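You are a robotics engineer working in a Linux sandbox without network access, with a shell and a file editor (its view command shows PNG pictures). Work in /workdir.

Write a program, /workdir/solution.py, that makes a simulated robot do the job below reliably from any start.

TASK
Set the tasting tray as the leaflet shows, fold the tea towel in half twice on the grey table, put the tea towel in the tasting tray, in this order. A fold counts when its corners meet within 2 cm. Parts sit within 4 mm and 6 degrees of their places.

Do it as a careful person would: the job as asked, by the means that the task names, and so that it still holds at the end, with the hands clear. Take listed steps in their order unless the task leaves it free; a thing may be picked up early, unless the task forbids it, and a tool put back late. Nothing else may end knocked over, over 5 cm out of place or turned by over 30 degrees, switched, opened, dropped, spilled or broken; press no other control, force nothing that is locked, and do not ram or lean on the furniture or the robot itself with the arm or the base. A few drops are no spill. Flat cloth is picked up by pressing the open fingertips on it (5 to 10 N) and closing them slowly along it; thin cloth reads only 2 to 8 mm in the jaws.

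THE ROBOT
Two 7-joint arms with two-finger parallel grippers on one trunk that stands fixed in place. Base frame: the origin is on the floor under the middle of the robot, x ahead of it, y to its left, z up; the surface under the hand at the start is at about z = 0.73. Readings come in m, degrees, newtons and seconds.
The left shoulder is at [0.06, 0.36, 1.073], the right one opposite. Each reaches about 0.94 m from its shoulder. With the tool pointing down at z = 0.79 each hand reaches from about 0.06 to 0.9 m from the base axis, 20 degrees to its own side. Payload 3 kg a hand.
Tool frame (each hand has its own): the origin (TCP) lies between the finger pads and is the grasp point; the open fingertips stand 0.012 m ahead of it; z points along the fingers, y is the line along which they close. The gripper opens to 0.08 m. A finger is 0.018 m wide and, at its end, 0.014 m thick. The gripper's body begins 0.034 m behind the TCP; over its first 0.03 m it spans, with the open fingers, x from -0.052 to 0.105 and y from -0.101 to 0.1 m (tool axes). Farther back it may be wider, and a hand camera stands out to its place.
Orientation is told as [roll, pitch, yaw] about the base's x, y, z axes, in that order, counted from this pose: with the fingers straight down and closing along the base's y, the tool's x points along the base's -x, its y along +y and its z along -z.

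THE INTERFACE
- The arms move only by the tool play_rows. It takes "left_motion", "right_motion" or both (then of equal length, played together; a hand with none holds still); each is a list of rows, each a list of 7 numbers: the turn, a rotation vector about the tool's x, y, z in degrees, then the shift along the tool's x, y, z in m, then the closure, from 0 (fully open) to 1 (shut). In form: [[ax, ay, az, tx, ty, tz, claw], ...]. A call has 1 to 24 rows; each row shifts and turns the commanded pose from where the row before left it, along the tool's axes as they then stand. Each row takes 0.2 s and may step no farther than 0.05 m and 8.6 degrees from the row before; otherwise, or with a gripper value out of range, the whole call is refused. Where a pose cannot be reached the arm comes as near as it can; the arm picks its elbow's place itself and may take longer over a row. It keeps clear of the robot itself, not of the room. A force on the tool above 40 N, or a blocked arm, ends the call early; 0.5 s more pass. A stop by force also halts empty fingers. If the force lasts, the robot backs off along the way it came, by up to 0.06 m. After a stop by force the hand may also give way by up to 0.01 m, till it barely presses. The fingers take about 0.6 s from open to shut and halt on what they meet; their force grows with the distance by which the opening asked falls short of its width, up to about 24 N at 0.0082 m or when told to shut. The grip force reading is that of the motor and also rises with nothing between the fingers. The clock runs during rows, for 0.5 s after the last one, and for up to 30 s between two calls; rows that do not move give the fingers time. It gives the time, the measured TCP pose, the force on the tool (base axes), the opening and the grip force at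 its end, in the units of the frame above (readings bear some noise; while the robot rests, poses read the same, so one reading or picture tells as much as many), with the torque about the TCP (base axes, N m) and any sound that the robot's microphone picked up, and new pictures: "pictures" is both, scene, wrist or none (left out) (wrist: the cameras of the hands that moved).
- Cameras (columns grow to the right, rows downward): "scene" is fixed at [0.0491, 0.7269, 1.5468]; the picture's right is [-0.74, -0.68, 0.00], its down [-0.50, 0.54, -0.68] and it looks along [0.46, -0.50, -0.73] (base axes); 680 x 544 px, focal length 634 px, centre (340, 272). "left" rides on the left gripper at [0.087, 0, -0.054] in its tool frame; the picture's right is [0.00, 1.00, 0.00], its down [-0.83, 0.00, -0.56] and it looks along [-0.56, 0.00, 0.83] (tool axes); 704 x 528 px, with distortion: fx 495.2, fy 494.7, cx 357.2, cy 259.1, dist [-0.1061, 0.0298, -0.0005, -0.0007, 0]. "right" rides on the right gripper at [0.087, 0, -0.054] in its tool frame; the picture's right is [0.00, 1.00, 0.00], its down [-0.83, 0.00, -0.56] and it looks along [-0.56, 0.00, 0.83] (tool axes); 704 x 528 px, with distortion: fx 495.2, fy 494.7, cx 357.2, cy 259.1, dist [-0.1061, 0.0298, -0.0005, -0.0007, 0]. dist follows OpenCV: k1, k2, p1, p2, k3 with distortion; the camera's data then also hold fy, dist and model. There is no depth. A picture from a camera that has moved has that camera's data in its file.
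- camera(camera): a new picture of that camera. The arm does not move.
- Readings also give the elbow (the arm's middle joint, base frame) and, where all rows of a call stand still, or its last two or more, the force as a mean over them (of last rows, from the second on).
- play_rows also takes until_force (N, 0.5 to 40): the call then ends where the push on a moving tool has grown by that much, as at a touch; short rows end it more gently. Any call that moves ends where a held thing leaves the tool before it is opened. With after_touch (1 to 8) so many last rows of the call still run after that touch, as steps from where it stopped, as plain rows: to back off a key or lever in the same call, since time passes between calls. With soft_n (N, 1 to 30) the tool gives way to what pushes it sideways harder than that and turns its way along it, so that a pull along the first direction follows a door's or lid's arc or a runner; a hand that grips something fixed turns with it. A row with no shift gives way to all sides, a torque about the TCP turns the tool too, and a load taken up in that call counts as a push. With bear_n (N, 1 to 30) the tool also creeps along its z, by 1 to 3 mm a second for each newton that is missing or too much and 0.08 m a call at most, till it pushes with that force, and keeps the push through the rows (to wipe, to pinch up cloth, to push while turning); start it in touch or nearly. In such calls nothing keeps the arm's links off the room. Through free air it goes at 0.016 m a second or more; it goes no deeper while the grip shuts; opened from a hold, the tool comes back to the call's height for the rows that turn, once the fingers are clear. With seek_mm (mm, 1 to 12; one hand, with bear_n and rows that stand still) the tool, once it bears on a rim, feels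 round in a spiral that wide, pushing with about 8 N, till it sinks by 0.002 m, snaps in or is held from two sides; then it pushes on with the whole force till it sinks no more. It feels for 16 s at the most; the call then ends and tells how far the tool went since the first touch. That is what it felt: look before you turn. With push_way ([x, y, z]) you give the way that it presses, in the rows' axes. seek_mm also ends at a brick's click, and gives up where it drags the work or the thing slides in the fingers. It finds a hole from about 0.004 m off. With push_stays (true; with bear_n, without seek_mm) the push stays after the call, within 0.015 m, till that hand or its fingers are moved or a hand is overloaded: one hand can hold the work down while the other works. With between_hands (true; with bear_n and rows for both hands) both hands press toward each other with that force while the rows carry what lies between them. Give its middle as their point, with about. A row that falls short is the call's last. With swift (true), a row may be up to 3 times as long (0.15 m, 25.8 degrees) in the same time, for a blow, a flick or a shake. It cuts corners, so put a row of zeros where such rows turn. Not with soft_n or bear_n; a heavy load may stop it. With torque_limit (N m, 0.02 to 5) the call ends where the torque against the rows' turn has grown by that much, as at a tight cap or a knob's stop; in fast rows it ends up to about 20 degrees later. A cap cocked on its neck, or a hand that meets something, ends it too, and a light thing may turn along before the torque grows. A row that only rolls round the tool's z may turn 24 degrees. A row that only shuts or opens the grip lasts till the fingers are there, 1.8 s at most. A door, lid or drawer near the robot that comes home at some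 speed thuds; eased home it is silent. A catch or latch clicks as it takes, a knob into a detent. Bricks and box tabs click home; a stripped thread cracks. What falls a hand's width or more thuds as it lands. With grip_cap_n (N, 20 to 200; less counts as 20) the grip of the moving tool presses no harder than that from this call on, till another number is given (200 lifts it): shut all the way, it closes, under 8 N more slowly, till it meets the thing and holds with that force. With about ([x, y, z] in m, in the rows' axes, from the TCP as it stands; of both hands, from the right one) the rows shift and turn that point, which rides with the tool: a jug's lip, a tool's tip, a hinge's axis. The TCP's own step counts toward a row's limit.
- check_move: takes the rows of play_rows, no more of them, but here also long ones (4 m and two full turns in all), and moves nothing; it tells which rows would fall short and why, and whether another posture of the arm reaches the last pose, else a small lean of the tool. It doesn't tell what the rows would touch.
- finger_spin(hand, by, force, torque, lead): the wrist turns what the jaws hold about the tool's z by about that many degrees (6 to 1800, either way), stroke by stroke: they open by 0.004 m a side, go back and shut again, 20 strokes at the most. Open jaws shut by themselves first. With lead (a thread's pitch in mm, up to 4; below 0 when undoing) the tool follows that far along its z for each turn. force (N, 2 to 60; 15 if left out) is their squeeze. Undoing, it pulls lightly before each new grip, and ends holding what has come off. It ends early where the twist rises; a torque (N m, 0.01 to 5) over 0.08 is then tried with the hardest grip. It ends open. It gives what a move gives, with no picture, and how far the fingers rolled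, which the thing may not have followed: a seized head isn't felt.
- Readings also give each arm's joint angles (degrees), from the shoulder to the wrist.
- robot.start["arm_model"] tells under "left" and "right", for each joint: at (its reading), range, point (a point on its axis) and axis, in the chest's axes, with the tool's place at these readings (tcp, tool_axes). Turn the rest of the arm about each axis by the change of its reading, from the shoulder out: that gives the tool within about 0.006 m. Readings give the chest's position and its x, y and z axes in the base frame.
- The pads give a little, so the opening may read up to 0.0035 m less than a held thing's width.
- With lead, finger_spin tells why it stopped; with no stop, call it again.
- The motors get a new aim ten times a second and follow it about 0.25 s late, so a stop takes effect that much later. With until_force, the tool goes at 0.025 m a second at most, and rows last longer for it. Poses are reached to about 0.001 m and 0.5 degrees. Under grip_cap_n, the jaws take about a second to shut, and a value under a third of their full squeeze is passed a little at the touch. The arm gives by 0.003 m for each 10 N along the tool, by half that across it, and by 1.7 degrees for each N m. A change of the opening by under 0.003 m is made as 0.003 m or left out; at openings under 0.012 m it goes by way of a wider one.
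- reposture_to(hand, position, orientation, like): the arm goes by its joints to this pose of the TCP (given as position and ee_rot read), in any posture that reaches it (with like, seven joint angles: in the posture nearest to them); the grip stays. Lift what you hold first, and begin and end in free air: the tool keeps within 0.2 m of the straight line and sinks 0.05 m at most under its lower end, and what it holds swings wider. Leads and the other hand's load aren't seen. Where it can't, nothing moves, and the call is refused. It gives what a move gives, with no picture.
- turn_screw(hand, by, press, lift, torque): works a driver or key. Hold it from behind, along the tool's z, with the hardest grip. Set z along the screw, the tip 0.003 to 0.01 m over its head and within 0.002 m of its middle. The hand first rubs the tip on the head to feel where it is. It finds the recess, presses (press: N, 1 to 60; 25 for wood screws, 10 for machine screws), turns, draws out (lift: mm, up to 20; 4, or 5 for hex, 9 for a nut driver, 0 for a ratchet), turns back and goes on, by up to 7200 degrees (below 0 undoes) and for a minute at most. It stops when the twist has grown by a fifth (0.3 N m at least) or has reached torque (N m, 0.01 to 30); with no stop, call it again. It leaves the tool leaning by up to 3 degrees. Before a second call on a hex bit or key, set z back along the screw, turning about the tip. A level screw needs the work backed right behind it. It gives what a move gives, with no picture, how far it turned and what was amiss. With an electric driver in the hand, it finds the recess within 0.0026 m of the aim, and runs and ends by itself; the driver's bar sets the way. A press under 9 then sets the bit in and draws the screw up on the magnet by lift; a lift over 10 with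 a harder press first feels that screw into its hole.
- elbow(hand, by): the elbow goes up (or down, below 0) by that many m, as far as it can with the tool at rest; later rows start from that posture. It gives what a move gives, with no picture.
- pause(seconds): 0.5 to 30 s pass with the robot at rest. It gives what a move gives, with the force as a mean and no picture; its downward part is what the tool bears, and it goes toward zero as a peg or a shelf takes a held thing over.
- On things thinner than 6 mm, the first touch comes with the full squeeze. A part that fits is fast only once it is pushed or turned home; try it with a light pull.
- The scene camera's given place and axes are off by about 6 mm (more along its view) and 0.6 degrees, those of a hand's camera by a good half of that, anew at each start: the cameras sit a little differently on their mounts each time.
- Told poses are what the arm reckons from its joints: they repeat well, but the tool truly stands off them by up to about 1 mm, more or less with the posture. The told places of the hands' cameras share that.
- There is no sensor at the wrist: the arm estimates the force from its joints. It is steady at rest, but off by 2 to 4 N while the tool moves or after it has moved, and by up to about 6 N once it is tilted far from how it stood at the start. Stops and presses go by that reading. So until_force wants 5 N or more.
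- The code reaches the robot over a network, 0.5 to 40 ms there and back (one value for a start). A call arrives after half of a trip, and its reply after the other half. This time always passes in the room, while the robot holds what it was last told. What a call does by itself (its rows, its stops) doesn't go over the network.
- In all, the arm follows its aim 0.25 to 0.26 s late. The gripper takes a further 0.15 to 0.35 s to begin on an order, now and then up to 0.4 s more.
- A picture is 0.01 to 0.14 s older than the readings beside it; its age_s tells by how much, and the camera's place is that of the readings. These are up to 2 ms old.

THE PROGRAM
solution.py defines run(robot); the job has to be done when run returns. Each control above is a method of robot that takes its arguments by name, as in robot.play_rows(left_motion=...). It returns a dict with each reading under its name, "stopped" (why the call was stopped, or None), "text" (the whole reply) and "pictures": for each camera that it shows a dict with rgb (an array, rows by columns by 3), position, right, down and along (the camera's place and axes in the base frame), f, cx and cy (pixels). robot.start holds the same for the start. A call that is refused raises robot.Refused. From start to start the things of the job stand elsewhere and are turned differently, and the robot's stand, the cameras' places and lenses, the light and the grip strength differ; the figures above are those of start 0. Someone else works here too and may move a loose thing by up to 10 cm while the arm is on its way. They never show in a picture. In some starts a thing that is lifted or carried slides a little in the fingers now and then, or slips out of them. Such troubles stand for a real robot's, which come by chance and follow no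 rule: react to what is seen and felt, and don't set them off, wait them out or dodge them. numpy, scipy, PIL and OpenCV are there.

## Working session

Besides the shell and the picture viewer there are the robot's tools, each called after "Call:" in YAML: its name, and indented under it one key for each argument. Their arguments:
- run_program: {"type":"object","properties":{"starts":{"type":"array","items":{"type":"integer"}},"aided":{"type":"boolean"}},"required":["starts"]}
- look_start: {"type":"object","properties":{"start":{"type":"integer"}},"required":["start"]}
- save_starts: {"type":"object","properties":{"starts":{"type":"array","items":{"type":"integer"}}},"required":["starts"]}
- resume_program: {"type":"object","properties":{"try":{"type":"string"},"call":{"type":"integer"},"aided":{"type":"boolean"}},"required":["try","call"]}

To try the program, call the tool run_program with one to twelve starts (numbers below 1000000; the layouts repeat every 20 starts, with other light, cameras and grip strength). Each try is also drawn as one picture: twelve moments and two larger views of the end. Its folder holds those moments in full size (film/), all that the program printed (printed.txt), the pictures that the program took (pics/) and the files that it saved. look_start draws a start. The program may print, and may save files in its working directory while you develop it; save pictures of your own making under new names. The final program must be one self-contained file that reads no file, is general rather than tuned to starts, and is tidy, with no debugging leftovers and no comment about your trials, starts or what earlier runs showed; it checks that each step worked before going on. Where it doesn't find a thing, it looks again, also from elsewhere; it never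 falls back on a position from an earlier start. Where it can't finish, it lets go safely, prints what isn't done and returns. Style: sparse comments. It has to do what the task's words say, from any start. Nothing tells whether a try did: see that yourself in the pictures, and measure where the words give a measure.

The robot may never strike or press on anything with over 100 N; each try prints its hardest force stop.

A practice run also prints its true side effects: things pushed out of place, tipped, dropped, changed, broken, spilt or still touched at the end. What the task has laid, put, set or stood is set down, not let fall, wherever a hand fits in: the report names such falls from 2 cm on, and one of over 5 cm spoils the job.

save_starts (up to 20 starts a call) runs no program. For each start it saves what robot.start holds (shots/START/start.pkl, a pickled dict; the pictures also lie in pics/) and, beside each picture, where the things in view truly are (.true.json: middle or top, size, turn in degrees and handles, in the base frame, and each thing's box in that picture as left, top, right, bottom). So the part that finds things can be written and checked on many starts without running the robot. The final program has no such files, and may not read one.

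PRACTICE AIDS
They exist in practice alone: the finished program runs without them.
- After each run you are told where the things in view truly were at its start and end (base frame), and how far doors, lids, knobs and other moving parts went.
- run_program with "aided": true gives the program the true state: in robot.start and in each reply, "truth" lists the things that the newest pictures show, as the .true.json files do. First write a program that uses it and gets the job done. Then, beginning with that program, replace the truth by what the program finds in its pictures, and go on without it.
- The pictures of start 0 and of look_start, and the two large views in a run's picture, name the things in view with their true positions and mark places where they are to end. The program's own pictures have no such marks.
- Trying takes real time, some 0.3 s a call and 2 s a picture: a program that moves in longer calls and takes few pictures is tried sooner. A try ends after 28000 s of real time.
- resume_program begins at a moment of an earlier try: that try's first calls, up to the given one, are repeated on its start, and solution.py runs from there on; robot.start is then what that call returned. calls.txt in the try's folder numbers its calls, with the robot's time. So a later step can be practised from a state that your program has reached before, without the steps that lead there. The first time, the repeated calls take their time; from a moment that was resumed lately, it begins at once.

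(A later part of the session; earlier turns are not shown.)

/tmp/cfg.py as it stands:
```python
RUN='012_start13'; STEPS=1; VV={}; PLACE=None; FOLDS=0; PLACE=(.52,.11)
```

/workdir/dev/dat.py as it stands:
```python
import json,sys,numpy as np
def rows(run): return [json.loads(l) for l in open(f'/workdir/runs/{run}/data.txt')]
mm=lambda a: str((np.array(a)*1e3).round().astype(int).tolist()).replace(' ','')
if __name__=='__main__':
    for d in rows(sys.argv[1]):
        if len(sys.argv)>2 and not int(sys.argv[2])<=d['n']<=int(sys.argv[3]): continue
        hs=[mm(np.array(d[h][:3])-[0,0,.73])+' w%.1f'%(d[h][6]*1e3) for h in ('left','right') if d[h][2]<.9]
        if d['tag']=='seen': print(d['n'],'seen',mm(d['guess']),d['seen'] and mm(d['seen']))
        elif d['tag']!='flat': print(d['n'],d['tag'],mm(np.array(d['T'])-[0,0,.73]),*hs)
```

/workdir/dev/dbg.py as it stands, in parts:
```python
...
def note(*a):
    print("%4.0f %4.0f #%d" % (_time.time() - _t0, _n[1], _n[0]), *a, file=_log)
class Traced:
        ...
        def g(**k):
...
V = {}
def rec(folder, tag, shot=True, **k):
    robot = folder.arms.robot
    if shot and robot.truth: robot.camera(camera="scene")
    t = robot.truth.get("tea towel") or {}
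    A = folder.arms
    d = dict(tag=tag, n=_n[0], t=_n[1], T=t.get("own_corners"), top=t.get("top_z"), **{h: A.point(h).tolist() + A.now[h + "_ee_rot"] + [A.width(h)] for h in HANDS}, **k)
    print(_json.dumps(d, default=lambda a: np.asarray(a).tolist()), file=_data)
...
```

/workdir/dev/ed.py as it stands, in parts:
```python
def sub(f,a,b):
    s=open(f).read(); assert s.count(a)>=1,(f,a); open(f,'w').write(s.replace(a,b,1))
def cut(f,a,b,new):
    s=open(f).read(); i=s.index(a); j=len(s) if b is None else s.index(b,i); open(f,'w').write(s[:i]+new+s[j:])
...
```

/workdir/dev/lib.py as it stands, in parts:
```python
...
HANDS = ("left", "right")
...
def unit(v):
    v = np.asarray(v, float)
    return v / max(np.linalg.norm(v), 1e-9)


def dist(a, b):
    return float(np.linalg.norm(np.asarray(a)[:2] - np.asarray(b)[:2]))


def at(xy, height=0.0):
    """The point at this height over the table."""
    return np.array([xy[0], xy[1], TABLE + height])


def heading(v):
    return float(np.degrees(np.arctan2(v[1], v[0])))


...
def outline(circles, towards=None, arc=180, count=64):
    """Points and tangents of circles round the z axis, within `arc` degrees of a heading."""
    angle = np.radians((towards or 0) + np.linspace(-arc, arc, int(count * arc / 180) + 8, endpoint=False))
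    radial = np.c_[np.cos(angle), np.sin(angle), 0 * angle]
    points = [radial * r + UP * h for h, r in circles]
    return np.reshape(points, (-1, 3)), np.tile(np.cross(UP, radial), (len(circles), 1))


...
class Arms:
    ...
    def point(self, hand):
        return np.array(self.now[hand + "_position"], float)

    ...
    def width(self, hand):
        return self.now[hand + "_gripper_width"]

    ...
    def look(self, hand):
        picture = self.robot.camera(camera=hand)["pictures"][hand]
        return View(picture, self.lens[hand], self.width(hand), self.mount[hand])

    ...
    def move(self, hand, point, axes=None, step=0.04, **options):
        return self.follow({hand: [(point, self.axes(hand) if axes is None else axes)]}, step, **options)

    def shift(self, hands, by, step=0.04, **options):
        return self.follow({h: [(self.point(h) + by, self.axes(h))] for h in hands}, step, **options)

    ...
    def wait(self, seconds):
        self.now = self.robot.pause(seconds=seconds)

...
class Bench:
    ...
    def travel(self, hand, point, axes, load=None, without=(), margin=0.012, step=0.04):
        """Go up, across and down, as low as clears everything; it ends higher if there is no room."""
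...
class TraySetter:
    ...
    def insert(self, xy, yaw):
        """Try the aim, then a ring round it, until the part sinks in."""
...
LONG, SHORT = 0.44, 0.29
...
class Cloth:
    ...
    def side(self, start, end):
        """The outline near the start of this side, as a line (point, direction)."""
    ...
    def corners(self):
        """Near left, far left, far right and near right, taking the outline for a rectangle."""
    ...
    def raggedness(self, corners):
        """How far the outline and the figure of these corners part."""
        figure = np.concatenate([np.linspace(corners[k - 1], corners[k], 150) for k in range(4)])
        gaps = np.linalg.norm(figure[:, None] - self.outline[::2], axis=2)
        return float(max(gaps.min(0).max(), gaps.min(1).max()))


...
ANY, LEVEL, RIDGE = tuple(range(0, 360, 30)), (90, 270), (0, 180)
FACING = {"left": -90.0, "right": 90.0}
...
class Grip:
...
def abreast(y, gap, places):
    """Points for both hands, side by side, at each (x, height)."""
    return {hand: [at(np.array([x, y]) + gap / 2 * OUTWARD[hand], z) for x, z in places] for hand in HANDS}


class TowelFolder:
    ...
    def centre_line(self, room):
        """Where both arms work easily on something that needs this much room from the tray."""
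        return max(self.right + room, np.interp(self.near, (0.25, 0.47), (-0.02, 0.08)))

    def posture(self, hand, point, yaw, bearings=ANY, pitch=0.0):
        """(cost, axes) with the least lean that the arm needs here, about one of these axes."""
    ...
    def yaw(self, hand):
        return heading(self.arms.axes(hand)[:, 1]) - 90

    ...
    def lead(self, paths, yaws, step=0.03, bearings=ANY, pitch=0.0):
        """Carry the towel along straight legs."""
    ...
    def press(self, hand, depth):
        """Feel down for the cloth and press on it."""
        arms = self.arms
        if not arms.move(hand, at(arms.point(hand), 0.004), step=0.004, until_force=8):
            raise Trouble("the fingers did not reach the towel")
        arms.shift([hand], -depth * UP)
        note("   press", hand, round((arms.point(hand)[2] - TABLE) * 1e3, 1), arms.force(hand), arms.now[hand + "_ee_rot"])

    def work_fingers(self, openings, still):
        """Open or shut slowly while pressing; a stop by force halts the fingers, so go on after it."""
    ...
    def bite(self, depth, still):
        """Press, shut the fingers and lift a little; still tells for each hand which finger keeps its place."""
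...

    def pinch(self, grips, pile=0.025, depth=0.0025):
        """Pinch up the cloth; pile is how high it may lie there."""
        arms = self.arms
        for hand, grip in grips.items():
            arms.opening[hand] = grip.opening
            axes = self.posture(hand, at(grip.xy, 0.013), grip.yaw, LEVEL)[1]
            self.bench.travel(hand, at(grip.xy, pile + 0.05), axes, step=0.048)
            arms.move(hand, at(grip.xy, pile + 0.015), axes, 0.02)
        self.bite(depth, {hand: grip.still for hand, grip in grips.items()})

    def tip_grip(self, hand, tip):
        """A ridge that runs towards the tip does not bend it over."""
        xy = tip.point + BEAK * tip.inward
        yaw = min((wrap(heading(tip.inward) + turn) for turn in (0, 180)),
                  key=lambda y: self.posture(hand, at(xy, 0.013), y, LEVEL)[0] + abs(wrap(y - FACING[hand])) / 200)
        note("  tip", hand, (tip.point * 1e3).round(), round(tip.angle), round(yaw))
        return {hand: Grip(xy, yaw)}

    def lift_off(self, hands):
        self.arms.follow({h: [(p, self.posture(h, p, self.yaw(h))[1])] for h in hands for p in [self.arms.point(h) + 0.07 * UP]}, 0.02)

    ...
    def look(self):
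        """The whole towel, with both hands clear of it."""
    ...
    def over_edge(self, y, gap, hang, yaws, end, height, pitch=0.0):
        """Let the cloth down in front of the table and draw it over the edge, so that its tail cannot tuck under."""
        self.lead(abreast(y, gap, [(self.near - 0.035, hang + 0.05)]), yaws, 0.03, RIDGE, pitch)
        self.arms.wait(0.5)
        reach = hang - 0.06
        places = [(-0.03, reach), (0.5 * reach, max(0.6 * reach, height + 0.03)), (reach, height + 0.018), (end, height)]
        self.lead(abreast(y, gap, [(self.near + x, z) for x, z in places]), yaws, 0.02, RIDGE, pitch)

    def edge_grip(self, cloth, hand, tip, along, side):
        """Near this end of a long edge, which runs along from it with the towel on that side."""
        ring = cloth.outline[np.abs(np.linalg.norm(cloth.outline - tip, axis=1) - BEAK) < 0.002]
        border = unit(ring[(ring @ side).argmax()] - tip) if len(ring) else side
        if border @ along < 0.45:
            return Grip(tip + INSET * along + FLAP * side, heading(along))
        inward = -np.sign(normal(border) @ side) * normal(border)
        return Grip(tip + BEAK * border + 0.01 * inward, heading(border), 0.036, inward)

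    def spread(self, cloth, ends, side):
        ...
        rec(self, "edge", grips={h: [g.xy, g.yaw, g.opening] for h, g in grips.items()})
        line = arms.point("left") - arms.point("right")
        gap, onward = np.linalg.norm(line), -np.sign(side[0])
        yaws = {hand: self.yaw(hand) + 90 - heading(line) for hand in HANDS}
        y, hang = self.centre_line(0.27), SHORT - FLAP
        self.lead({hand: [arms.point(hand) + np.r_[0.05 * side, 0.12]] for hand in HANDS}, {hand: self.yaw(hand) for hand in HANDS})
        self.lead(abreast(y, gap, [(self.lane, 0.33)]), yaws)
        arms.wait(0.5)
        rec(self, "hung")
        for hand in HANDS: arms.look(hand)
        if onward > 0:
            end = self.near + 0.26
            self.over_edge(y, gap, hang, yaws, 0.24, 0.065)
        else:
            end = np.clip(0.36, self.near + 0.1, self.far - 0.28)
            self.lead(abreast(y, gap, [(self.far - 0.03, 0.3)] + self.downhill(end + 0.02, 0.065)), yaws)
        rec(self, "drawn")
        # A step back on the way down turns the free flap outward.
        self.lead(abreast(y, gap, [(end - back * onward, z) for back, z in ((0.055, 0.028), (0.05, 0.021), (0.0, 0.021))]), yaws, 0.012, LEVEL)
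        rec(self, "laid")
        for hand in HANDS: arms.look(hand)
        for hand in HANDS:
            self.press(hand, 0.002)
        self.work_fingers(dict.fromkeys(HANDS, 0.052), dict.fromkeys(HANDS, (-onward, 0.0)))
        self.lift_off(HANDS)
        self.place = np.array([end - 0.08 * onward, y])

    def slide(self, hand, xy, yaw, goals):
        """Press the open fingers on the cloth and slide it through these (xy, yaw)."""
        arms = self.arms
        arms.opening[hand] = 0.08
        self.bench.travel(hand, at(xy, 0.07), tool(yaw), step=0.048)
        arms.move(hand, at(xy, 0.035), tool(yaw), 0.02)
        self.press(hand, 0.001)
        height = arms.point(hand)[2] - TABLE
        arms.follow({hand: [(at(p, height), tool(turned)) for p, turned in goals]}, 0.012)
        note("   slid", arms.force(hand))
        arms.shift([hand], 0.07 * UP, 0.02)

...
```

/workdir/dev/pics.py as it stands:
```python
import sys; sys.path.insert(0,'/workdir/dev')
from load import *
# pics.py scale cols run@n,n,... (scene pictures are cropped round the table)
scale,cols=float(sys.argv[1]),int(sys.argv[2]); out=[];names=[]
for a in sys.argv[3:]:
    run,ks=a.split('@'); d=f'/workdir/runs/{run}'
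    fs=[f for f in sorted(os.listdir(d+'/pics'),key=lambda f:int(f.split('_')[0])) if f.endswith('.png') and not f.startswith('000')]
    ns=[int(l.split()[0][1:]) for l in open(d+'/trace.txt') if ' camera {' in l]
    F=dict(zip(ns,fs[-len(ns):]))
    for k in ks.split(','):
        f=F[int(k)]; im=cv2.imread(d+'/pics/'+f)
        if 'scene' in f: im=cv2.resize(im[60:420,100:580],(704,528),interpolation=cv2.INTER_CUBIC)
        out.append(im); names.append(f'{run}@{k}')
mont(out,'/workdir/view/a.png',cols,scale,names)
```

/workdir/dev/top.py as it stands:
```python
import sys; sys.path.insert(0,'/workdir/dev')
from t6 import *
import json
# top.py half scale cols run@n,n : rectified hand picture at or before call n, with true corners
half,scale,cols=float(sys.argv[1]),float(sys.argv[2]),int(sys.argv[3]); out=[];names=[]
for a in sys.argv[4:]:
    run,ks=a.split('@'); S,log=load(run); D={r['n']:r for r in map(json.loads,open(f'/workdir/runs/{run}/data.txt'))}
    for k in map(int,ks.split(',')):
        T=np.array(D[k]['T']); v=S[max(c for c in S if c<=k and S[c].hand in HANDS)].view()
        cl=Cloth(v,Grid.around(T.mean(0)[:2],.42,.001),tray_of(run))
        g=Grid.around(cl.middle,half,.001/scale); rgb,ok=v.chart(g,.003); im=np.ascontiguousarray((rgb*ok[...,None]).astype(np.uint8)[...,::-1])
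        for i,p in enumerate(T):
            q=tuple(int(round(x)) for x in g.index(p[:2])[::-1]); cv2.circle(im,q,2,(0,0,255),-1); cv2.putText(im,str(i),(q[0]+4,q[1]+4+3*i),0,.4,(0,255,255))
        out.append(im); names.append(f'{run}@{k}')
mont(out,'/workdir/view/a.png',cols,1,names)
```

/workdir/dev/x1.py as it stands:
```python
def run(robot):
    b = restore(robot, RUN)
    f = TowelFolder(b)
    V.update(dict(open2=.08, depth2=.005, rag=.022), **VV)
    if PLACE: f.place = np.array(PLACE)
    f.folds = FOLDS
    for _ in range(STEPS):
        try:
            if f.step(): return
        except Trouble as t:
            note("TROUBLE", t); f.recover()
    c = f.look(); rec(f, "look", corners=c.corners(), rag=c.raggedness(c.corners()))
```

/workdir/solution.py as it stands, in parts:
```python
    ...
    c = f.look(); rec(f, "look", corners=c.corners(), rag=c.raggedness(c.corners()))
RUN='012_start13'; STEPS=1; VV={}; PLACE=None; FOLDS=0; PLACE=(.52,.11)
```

```bash
cd /workdir && cat runs/065_start13/log.txt | cut -c1-200; python3 dev/dat.py 065_start13; grep ' camera {' runs/065_start13/trace.txt | cut -d' ' -f1,5 | tr -d '\n'; n=$(grep " camera {" runs/065_start13/trace.txt | cut -d' ' -f1 | tr -d '#' | tail -12 | paste -sd,); python3 dev/pics.py .5 4 065_start13@$n
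```

```text
 362    0 #2 mount left [-3.6 -4.  -3.5  0.8  0.5  5.1]
 362    0 #2 mount right [ 1.4 -1.4  1.8 -1.8  3.5 -1.7]
 364  304 #4 LOOK 0 area 0.0659 True [222. 248. 274. 490.] rag 38 T[[419,359,11],[580,207,11],[395,-142,10],[651,-11,1]] o0.51 S502/502
 364  304 #4    edge [649. -10.] [416. 363.] 0.6 0.96 -0.16
 364  304 #4    edge [582. 209.] [ 395. -142.] 0.44 -0.45 2.71
 364  304 #4    edge [416. 363.] [649. -10.] 0.53 0.9 -0.16
 377  317 #10    press left 15.0 [-1.3  0.   7. ] [0.6, 0.1, -107.2]
 382  320 #12    press right 14.3 [-2.  -2.9  7.2] [-0.2, 0.1, 122.1]
 392  325 #15   pinched [0.0037, 0.0074]
 440  344 #32    press left 16.2 [-3.1 -0.8  5.4] [0.2, 0.4, -135.7]
 445  346 #34    press right 18.1 [-0.2  0.4  3.8] [0.1, 0.0, 93.7]
4 look [[419,359,11],[580,207,11],[395,-142,10],[651,-11,1]]
16 edge [[450,353,39],[581,208,11],[430,-153,2],[628,-21,1]] [426,299,35] w3.7 [594,-10,32] w7.4
20 hung [[583,243,333],[541,236,119],[525,-185,100],[540,-169,291]]
26 drawn [[653,242,69],[427,254,1],[398,-183,3],[607,-168,26]] [605,208,65] w3.7 [605,-143,64] w7.4
28 laid [[674,243,27],[470,249,1],[447,-189,3],[656,-165,1]] [625,208,21] w3.7 [625,-143,22] w7.4
41 look [[668,252,4],[476,250,1],[448,-189,3],[672,-167,1]]
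#1 'left'}#2 'right'}#4 'left'}#16 'scene'}#20 'scene'}#21 'left'}#22 'right'}#26 'scene'}#28 'scene'}#29 'left'}#30 'right'}#40 'left'}#41 'scene'}
```

View /workdir/view/a.png

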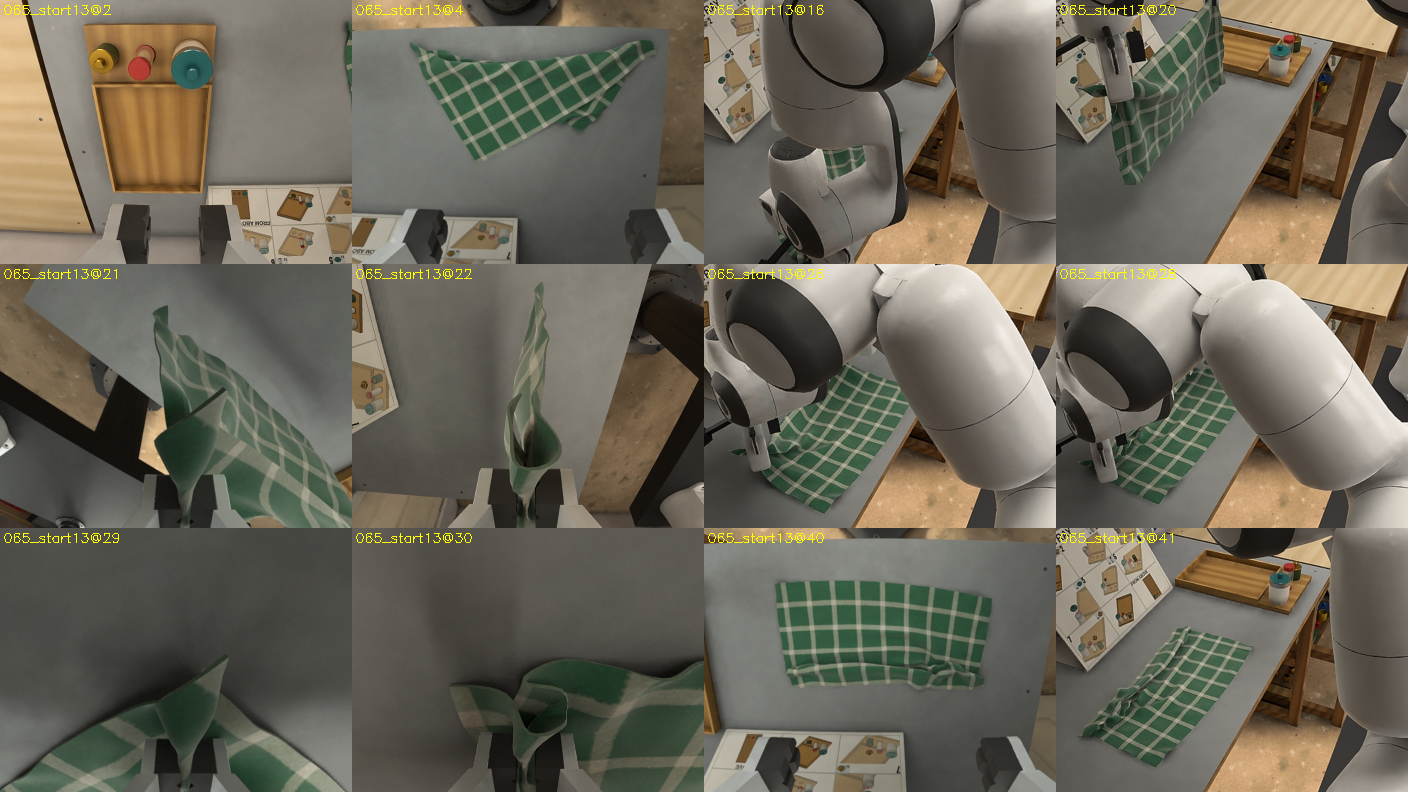

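```bash
cd /workdir && python3 dev/top.py .27 1.3 2 065_start13@4,41; cat runs/043_start13/solution.py | sed -n '/def tip_grip/,/def spread/p' | head -120
```

```text
(no output)
```

View /workdir/view/a.png

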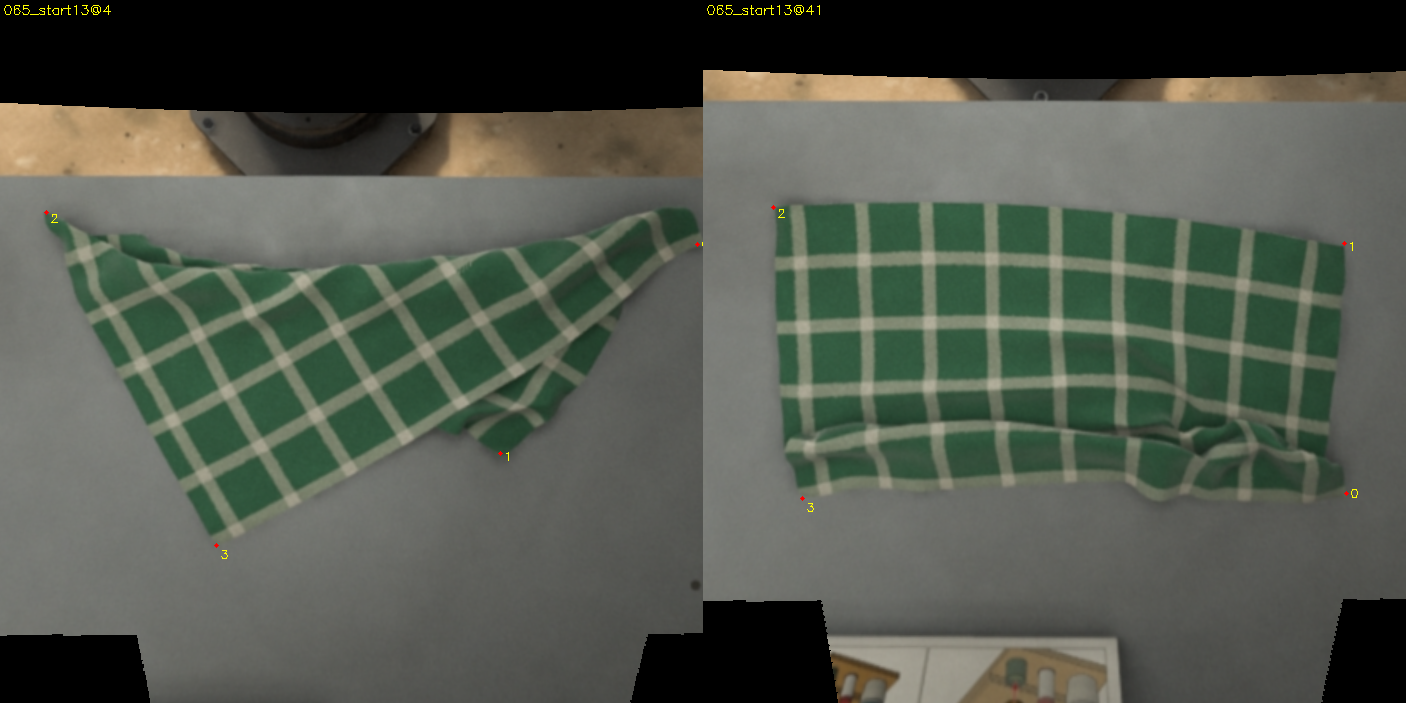

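```bash
cd /workdir && cat dev/ed.py && python3 - <<'E'
import sys; sys.path.insert(0,'dev')
from ed import *
cut(W,'''        rec(self, "hung")
        for hand in HANDS: arms.look(hand)
''','''    def slide(''','''        rec(self, "hung")
        self.lead(abreast(y, gap, [(self.near - 0.035, hang + 0.05)]), yaws, 0.03, RIDGE)
        arms.wait(0.5)
        # While the towel's weight hangs over the edge, a step back turns the free flap outward and leaves no pleat.
        self.lead(abreast(y, gap, [(self.near + x, z) for x, z in ((-0.03, 0.12), (0.09, 0.06))]), yaws, 0.025, RIDGE)
        rec(self, "drawn")
        self.lead(abreast(y, gap, [(self.near + x, z) for x, z in ((0.04, 0.026), (0.045, 0.021))]), yaws, 0.012, LEVEL)
        rec(self, "back")
        self.lead(abreast(y, gap, [(self.near + 0.27, 0.021)]), yaws, 0.015, LEVEL)
        rec(self, "laid")
        for hand in HANDS: arms.look(hand)
        for hand in HANDS:
            self.press(hand, 0.002)
        self.work_fingers(dict.fromkeys(HANDS, 0.052), dict.fromkeys(HANDS, (-onward, 0.0)))
        self.lift_off(HANDS)
        self.place = np.array([self.near + 0.18, y])

''')
E
./rs 012_start13 1 'PLACE=(.52,.11)'
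cat > see <<'E'
#!/bin/bash
# see RUN [count] [cols]: log, data and the last pictures
grep -v mount runs/$1/log.txt | cut -c1-170 | grep -v " press "; python3 dev/dat.py $1
n=$(grep " camera {" runs/$1/trace.txt | cut -d' ' -f1 | tr -d '#' | tail -${2:-8} | paste -sd,); python3 dev/pics.py .5 ${3:-4} $1@$n
E
chmod +x see
```

```text
def sub(f,a,b):
    s=open(f).read(); assert s.count(a)>=1,(f,a); open(f,'w').write(s.replace(a,b,1))
def cut(f,a,b,new):
    s=open(f).read(); i=s.index(a); j=len(s) if b is None else s.index(b,i); open(f,'w').write(s[:i]+new+s[j:])
H='/workdir/src/00_head.py'; V='/workdir/src/10_view.py'; T='/workdir/src/40_tray.py'; A='/workdir/src/30_arms.py'; P='/workdir/src/20_parts.py'
C='/workdir/src/50_cloth.py'; W='/workdir/src/60_towel.py'
```

Call:
resume_program:
  try: "043_start13"
  call: 219
  aided: true

```text
start 13: the program ran to its end; ended at 358 s after 41 calls; force stops 0; side effects: none; picture: runs/066_start13/film.png
truly, at the start (base frame, m): tasting cup middle [0.458, -0.245, 0.763], turned -105.0 degrees; infuser basket middle [0.634, -0.314, 0.757], turned -176.0 degrees; cup lid middle [0.48, -0.127, 0.743], turned 46.0 degrees; sand timer middle [0.566, -0.193, 0.772], turned -79.0 degrees; leaf caddy middle [0.663, -0.226, 0.753], turned -167.0 degrees; caddy lid middle [0.694, -0.091, 0.742], turned 133.0 degrees; tea towel middle [0.547, 0.088, 0.75], its own corners [[0.422, 0.097, 0.731], [0.505, 0.045, 0.731], [0.7, 0.125, 0.731], [0.571, 0.022, 0.735]], 19% lying open; grey table top [0.68, -0.135, 0.73], turned -90.0 degrees; tasting tray top [0.643, -0.465, 0.736], turned -90.0 degrees; tasting tray middle [0.595, -0.465, 0.744], turned -90.0 degrees
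truly, at the end (base frame, m): tasting cup middle [0.458, -0.399, 0.769], turned -105.0 degrees; infuser basket middle [0.458, -0.399, 0.787], turned -175.0 degrees; cup lid middle [0.458, -0.4, 0.821], turned 46.0 degrees; sand timer middle [0.458, -0.474, 0.778], turned -159.0 degrees; leaf caddy middle [0.457, -0.537, 0.759], turned 142.0 degrees; caddy lid middle [0.457, -0.537, 0.787], turned -158.0 degrees; tea towel middle [0.554, 0.034, 0.735], its own corners [[0.691, 0.24, 0.749], [0.452, 0.25, 0.731], [0.416, -0.186, 0.733], [0.614, -0.151, 0.732]], 79% lying open; grey table top [0.68, -0.135, 0.73], turned -90.0 degrees; tasting tray top [0.643, -0.465, 0.736], turned -90.0 degrees; tasting tray middle [0.595, -0.465, 0.744], turned -90.0 degrees
```

```bash
cd /workdir && ./see 066_start13 8
```

```text
   3  304 #4 LOOK 0 area 0.0659 True [225. 246. 273. 489.] rag 37 T[[419,359,11],[580,207,11],[395,-142,10],[651,-11,1]] o0.51 S502/502
   3  304 #4    edge [649.  -9.] [416. 363.] 0.62 0.97 -0.15
   3  304 #4    edge [581. 210.] [ 395. -142.] 0.45 -0.45 2.78
   3  304 #4    edge [416. 363.] [649.  -9.] 0.52 0.88 -0.15
  28  325 #15   pinched [0.0026, 0.0107]
4 look [[419,359,11],[580,207,11],[395,-142,10],[651,-11,1]]
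16 edge [[428,356,41],[580,207,11],[426,-152,6],[631,-21,1]] [426,300,35] w2.6 [594,-10,32] w10.7
20 hung [[566,256,335],[564,232,120],[536,-190,101],[534,-167,294]]
24 drawn [[486,254,66],[373,239,-83],[366,-188,-116],[452,-167,25]] [455,207,60] w2.6 [455,-144,60] w8.5
26 back [[440,256,27],[368,236,-128],[368,-190,-144],[406,-157,1]] [409,209,21] w2.6 [410,-144,21] w8.5
28 laid [[665,255,27],[449,250,1],[416,-186,3],[615,-152,1]] [635,209,21] w2.6 [635,-146,21] w8.5
41 look [[691,240,19],[452,250,1],[416,-186,3],[614,-151,2]]
```

View /workdir/view/a.png

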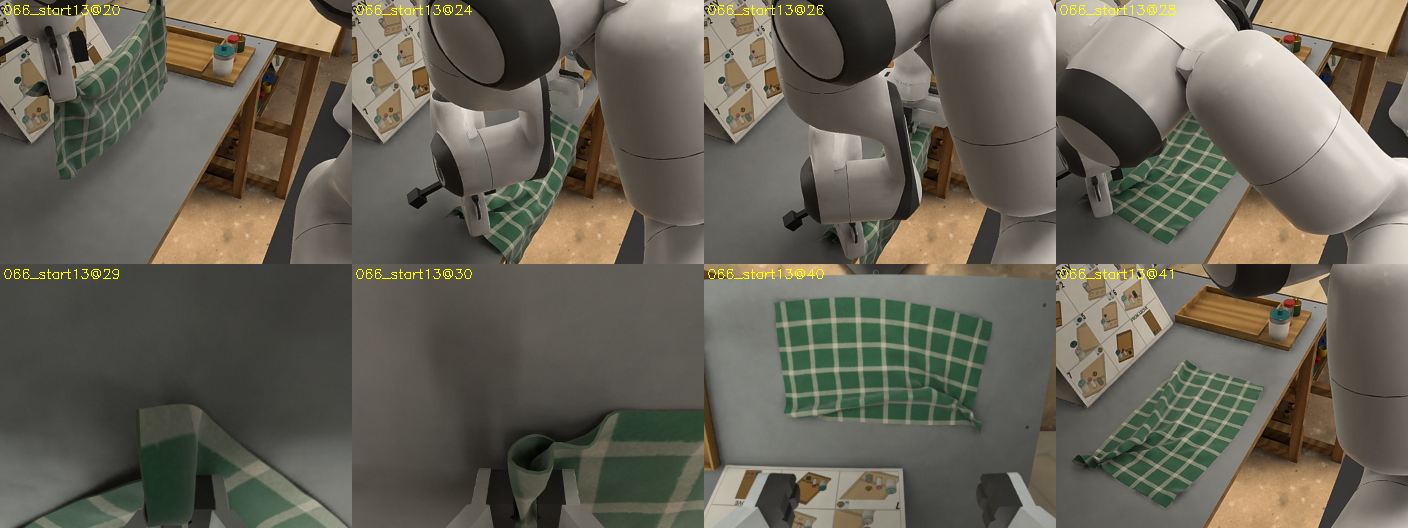

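```bash
cd /workdir && for r in runs/061* runs/062* runs/063*; do echo $r; python3 dev/dat.py $(basename $r) | grep look; done; sed -n '/def spread/,/def fold/p' runs/039_start3/solution.py | head -60; grep -h "LOOK" runs/043_start*/log.txt | awk '$6==0' | grep -o "T\[\[.*o0\.[5-9].*S[0-9]*/[0-9]*" | head -40
```

```text
runs/061_start3
4 look [[356,329,7],[621,321,19],[672,-99,6],[392,-110,16]]
31 look [[421,-106,11],[428,168,21],[411,192,2],[419,-105,1]]
runs/062_start3
4 look [[421,-106,11],[428,168,21],[411,192,2],[419,-105,1]]
runs/063_start3
4 look [[421,-106,11],[428,168,21],[411,192,2],[419,-105,1]]
30 look [[443,-56,1],[476,-48,25],[434,-55,11],[435,-54,8]]
40 look [[519,-25,1],[530,-57,25],[520,-17,11],[521,-18,9]]
62 look [[544,-232,7],[547,-270,31],[544,-230,17],[546,-229,16]]
    def spread(self, edge):
        """Take the ends of a long edge, pull it straight and lay the towel flat."""
        arms = self.arms
        self.spreads += 1
        right, left = sorted(edge, key=lambda tip: tip.point[1])
        self.pinch({"left": (left.point + 0.021 * left.inward, heading(right.point - left.point)),
                    "right": (right.point + 0.021 * right.inward, heading(left.point - right.point))}, pile=0.025)
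        self.lead({h: [arms.point(h) + 0.08 * UP] for h in HANDS}, {h: heading(arms.axes(h)[:, 1]) - 90 for h in HANDS})
        self.raise_both(0.37)
        arms.shift(["left"], np.array([0, 0.08, 0]), 0.005, until_force=6)
        span = dist(arms.point("left"), arms.point("right"))
        note("  span", round(span, 3), [arms.width(h) for h in HANDS])
        self.draw(span - 0.008, 0.3)

    def flip(self, goals, yaws, top, low, onward):
        arms = self.arms
        self.lead({h: [at((arms.point(h)[:2] + goal) / 2, top), at(goal, low)] for h, goal in goals.items()}, yaws, 0.02)
        note("  flipped", spy(self), [arms.look(h) and arms.point(h) for h in goals])
        self.let_go(list(goals), onward)

    def fold_along(self, corners):
```

```bash
cd /workdir && python3 - <<'E'
import sys; sys.path.insert(0,'dev')
from ed import *
cut(W,'    def edge_grip(','    def slide(','''    def edge_grip(self, cloth, tip, along, side):
        """At this end of a long edge, which runs along from it with the towel on that side."""
        ring = cloth.outline[np.abs(np.linalg.norm(cloth.outline - tip, axis=1) - 0.058) < 0.002]
        border = unit(ring[(ring @ side).argmax()] - tip) if len(ring) else side
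        if border @ along < 0.45:
            return Grip(tip + V["along"] * along + (V["flap"] + V["open"] / 2) * side, heading(along), V["open"])
        return Grip(tip + 0.025 * unit(along + border), heading(along), 0.045)

    def tauten(self, longest, force=6):
        """Draw the hands apart until the towel between them is straight; returns their gap."""
        arms = self.arms
        line = arms.point("left") - arms.point("right")
        arms.shift(["left"], unit(line) * (longest - np.linalg.norm(line)), 0.005, until_force=force)
        note("  span", round(np.linalg.norm(line), 3), round(dist(*map(arms.point, HANDS)), 3), [arms.width(h) for h in HANDS])
        return dist(*map(arms.point, HANDS))

    def spread(self, cloth, ends, side):
        """Hang the towel from its far long edge and lay it flat, the same face up."""
        arms = self.arms
        self.spreads += 1
        right, left = sorted(ends, key=lambda p: p[1])
        along = unit(left - right)
        grips = {"left": self.edge_grip(cloth, left, -along, side), "right": self.edge_grip(cloth, right, along, side)}
        self.pinch(grips)
        rec(self, "edge", grips={h: [g.xy, g.yaw, g.opening] for h, g in grips.items()})
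        gap, y = dist(*map(arms.point, HANDS)), self.centre_line(0.27)
        self.lead({hand: [arms.point(hand) + np.r_[0.05 * side, 0.12]] for hand in HANDS}, {hand: self.yaw(hand) for hand in HANDS})
        self.lead(abreast(y, gap, [(self.lane, 0.34)]), FACING)
        gap = self.tauten(LONG - 0.02) - 0.008
        rec(self, "hung")
        self.over_edge(y, gap, SHORT, FACING, 0.3, 0.028)
        rec(self, "laid")
        for hand in HANDS: arms.look(hand)
        for hand in HANDS:
            self.press(hand, 0.002)
        self.work_fingers(dict.fromkeys(HANDS, 0.045), dict.fromkeys(HANDS, (-1.0, 0.0)))
        self.lift_off(HANDS)
        self.place = np.array([self.near + 0.18, y])

''')
E
./rs 012_start13 1 'PLACE=(.52,.11); VV=dict(along=.029,flap=.008,open=.034)'
```

```text
(no output)
```

Call:
resume_program:
  try: "043_start13"
  call: 219
  aided: true

```text
start 13: the program ran to its end; ended at 360 s after 38 calls; force stops 0; side effects: none; picture: runs/067_start13/film.png
truly, at the start (base frame, m): tasting cup middle [0.458, -0.245, 0.763], turned -105.0 degrees; infuser basket middle [0.634, -0.314, 0.757], turned -176.0 degrees; cup lid middle [0.48, -0.127, 0.743], turned 46.0 degrees; sand timer middle [0.566, -0.193, 0.772], turned -79.0 degrees; leaf caddy middle [0.663, -0.226, 0.753], turned -167.0 degrees; caddy lid middle [0.694, -0.091, 0.742], turned 133.0 degrees; tea towel middle [0.547, 0.088, 0.75], its own corners [[0.422, 0.097, 0.731], [0.505, 0.045, 0.731], [0.7, 0.125, 0.731], [0.571, 0.022, 0.735]], 19% lying open; grey table top [0.68, -0.135, 0.73], turned -90.0 degrees; tasting tray top [0.643, -0.465, 0.736], turned -90.0 degrees; tasting tray middle [0.595, -0.465, 0.744], turned -90.0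 degrees
truly, at the end (base frame, m): tasting cup middle [0.458, -0.399, 0.769], turned -105.0 degrees; infuser basket middle [0.458, -0.399, 0.787], turned -175.0 degrees; cup lid middle [0.458, -0.4, 0.821], turned 46.0 degrees; sand timer middle [0.458, -0.474, 0.778], turned -159.0 degrees; leaf caddy middle [0.457, -0.537, 0.759], turned 142.0 degrees; caddy lid middle [0.457, -0.537, 0.787], turned -158.0 degrees; tea towel middle [0.558, 0.016, 0.732], its own corners [[0.68, 0.244, 0.747], [0.404, 0.223, 0.731], [0.426, -0.215, 0.733], [0.689, -0.17, 0.731]], 97% lying open; grey table top [0.68, -0.135, 0.73], turned -90.0 degrees; tasting tray top [0.643, -0.465, 0.736], turned -90.0 degrees; tasting tray middle [0.595, -0.465, 0.744], turned -90.0 degrees
```

```bash
cd /workdir && ./see 067_start13 6 3
```

```text
   3  304 #4 LOOK 0 area 0.0659 True [224. 247. 273. 489.] rag 37 T[[419,359,11],[580,207,11],[395,-142,10],[651,-11,1]] o0.51 S502/502
   3  304 #4    edge [649.  -9.] [416. 364.] 0.62 0.97 -0.18
   3  304 #4    edge [581. 211.] [ 395. -142.] 0.45 -0.46 2.69
   3  304 #4    edge [416. 364.] [649.  -9.] 0.52 0.88 -0.18
  35  328 #15   pinched [0.0019, 0.0026]
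  46  334 #19   span 0.389 0.399 [0.0019, 0.0026]
4 look [[419,359,11],[580,207,11],[395,-142,10],[651,-11,1]]
16 edge [[409,358,34],[580,207,11],[420,-153,7],[633,-22,5]] [420,340,35] w1.9 [612,2,32] w2.6
20 hung [[536,261,340],[548,224,81],[527,-192,76],[545,-188,314]]
25 laid [[666,250,27],[400,228,1],[414,-208,3],[658,-193,1]] [666,228,28] w1.9 [664,-164,28] w2.6
38 look [[680,244,17],[404,223,1],[426,-215,3],[689,-170,1]]
```

View /workdir/view/a.png

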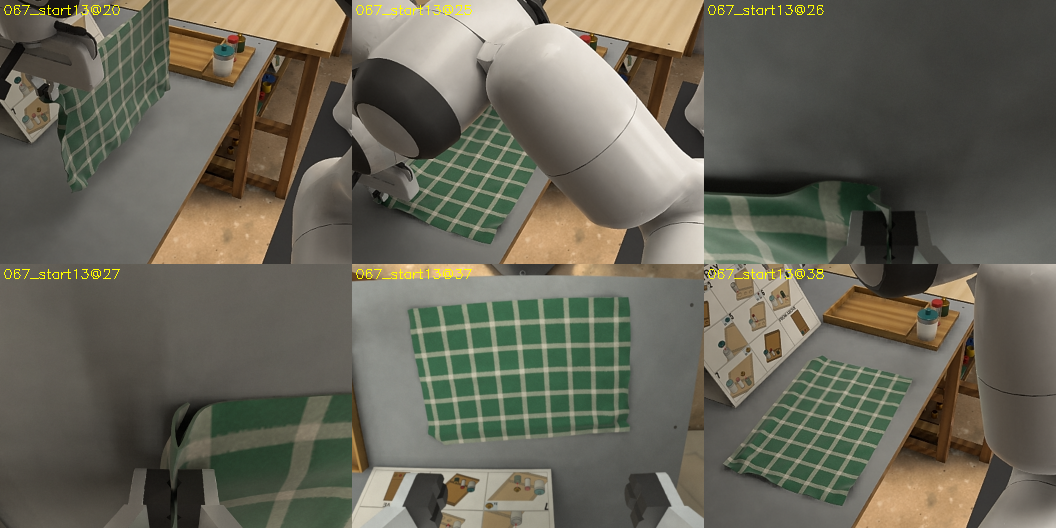

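```bash
cd /workdir && python3 dev/top.py .25 1.6 1 067_start13@38 && python3 - <<'E'
import cv2,numpy as np,glob
a=cv2.imread('view/a.png')[130:700]
f=sorted(glob.glob('runs/067_start13/pics/*right.png'))[-1]; b=cv2.imread(f)[200:500,220:520]
f=sorted(glob.glob('runs/067_start13/pics/*left.png'))[-2]; c=cv2.imread(f)[230:500,220:520]
b=np.vstack([b,c]); cv2.imwrite('view/a.png',np.hstack([a,b]))
E
```

```text
(no output)
```

View /workdir/view/a.png

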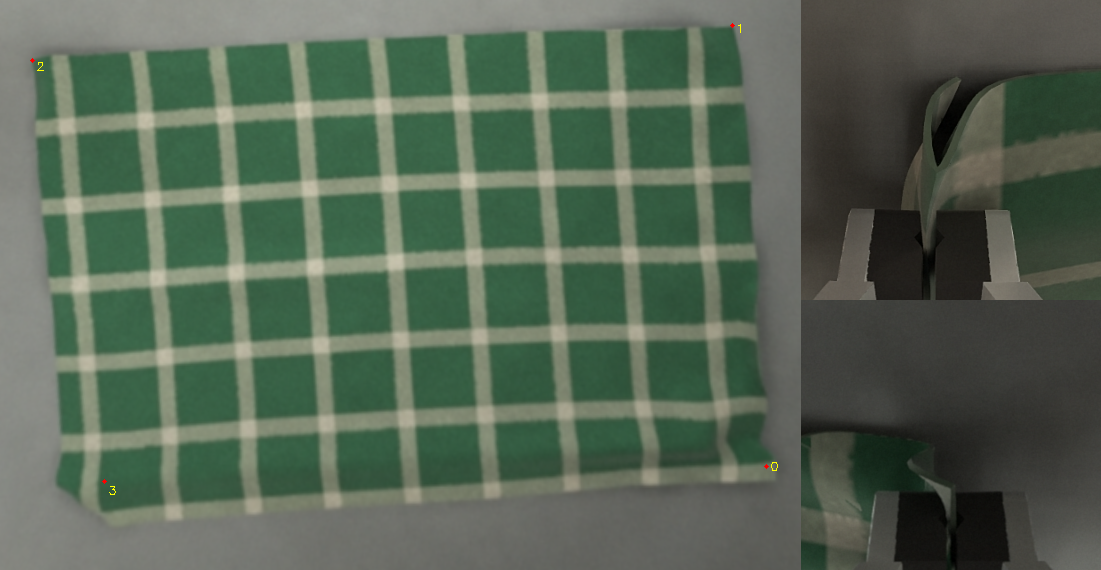

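```bash
cd /workdir
python3 - <<'E'
import sys; sys.path.insert(0,'dev')
from ed import *
sub(W,'''        self.over_edge(y, gap, SHORT, FACING, 0.3, 0.028)
        rec(self, "laid")
''','''        self.over_edge(y, gap, SHORT, FACING, 0.3, 0.045)
        rec(self, "drawn")
        # A step back on the way down turns the pinched border outward.
        self.lead(abreast(y, gap, [(self.near + x, z) for x, z in ((0.3, 0.034), (0.3 - V["back"], 0.019), (0.3, 0.019))]), FACING, 0.008, LEVEL)
        rec(self, "laid")
''')
sub(W,'''    def slide(''','''    def crimp(self, corners):
        """Raise a low ridge behind each far corner and draw it out again; that takes out an upward curl."""
        along, side = unit(corners[1] - corners[2]), unit(corners[0] + corners[3] - corners[1] - corners[2])
        self.hover({"left": Grip(corners[1] - 0.018 * along + 0.035 * side, heading(-along)),
                    "right": Grip(corners[2] + 0.018 * along + 0.035 * side, heading(along))})
        for hand in HANDS:
            self.press(hand, 0.002)
        for opening in (V["crimp"], 0.052):
            self.work_fingers(dict.fromkeys(HANDS, opening), dict.fromkeys(HANDS, side))
            rec(self, "crimp")
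            for hand in HANDS: self.arms.look(hand)
        self.lift_off(HANDS)

    def slide(''')
cut(W,'    def pinch(self','    def tip_grip(','''    def hover(self, grips, pile=0.025):
        """Bring the fingers just over the cloth; pile is how high it may lie there."""
        for hand, grip in grips.items():
            self.arms.opening[hand] = grip.opening
            axes = self.posture(hand, at(grip.xy, 0.013), grip.yaw, LEVEL)[1]
            self.bench.travel(hand, at(grip.xy, pile + 0.05), axes, step=0.048)
            self.arms.move(hand, at(grip.xy, pile + 0.015), axes, 0.02)

    def pinch(self, grips, pile=0.025, depth=0.0025):
        self.hover(grips, pile)
        self.bite(depth, {hand: grip.still for hand, grip in grips.items()})

''')
sub('dev/x1.py','''rag=c.raggedness(c.corners()))''','''rag=c.raggedness(c.corners()))
    exec(AFTER)''')
sub('rs',"FOLDS=0;","FOLDS=0; AFTER='';")
E
./rs 012_start13 1 'PLACE=(.52,.11); VV=dict(along=.029,flap=.008,open=.04,back=.025,crimp=.034); AFTER="f.crimp(c.corners()); c=f.look(); rec(f,\"look\",corners=c.corners())"'
```

```text
(no output)
```

Call:
resume_program:
  try: "043_start13"
  call: 219
  aided: true

```text
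start 13: the program ran to its end; ended at 384 s after 63 calls; force stops 0; side effects: none; picture: runs/068_start13/film.png
truly, at the start (base frame, m): tasting cup middle [0.458, -0.245, 0.763], turned -105.0 degrees; infuser basket middle [0.634, -0.314, 0.757], turned -176.0 degrees; cup lid middle [0.48, -0.127, 0.743], turned 46.0 degrees; sand timer middle [0.566, -0.193, 0.772], turned -79.0 degrees; leaf caddy middle [0.663, -0.226, 0.753], turned -167.0 degrees; caddy lid middle [0.694, -0.091, 0.742], turned 133.0 degrees; tea towel middle [0.547, 0.088, 0.75], its own corners [[0.422, 0.097, 0.731], [0.505, 0.045, 0.731], [0.7, 0.125, 0.731], [0.571, 0.022, 0.735]], 19% lying open; grey table top [0.68, -0.135, 0.73], turned -90.0 degrees; tasting tray top [0.643, -0.465, 0.736], turned -90.0 degrees; tasting tray middle [0.595, -0.465, 0.744], turned -90.0 degrees
truly, at the end (base frame, m): tasting cup middle [0.458, -0.399, 0.769], turned -105.0 degrees; infuser basket middle [0.458, -0.399, 0.787], turned -175.0 degrees; cup lid middle [0.458, -0.4, 0.821], turned 46.0 degrees; sand timer middle [0.458, -0.474, 0.778], turned -159.0 degrees; leaf caddy middle [0.457, -0.537, 0.759], turned 142.0 degrees; caddy lid middle [0.457, -0.537, 0.787], turned -158.0 degrees; tea towel middle [0.585, -0.004, 0.732], its own corners [[0.678, 0.245, 0.733], [0.395, 0.17, 0.731], [0.502, -0.256, 0.733], [0.749, -0.188, 0.731]], 94% lying open; grey table top [0.68, -0.135, 0.73], turned -90.0 degrees; tasting tray top [0.643, -0.465, 0.736], turned -90.0 degrees; tasting tray middle [0.595, -0.465, 0.744], turned -90.0 degrees
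```

```bash
cd /workdir && ./see 068_start13 12 4
```

```text
   3  304 #4 LOOK 0 area 0.0659 True [224. 247. 273. 489.] rag 37 T[[419,359,11],[580,207,11],[395,-142,10],[651,-11,1]] o0.51 S502/502
   3  304 #4    edge [649.  -9.] [416. 364.] 0.62 0.97 -0.18
   3  304 #4    edge [581. 211.] [ 395. -142.] 0.45 -0.46 2.69
   3  304 #4    edge [416. 364.] [649.  -9.] 0.52 0.88 -0.18
  28  325 #15   pinched [0.0019, 0.0022]
  39  331 #19   span 0.388 0.401 [0.0019, 0.0022]
4 look [[419,359,11],[580,207,11],[395,-142,10],[651,-11,1]]
16 edge [[411,353,33],[580,207,11],[422,-153,7],[629,-24,4]] [419,340,34] w1.9 [610,2,31] w2.2
20 hung [[536,260,339],[546,216,59],[522,-203,79],[546,-186,314]]
25 drawn [[664,246,43],[391,214,1],[422,-218,3],[672,-197,19]] [664,230,44] w1.9 [665,-166,46] w2.2
27 laid [[666,245,18],[390,203,1],[445,-231,4],[679,-197,1]] [666,229,19] w1.9 [665,-165,19] w2.2
40 look [[674,242,4],[395,171,1],[498,-255,4],[741,-191,1]]
51 crimp [[663,243,1],[395,171,1],[502,-256,4],[730,-191,1]] [638,221,14] w32.6 [698,-182,16] w32.9
56 crimp [[678,245,1],[395,170,1],[502,-256,3],[748,-189,1]] [648,223,14] w51.8 [707,-181,16] w52.2
63 look [[678,245,3],[395,170,1],[502,-256,3],[749,-188,1]]
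```

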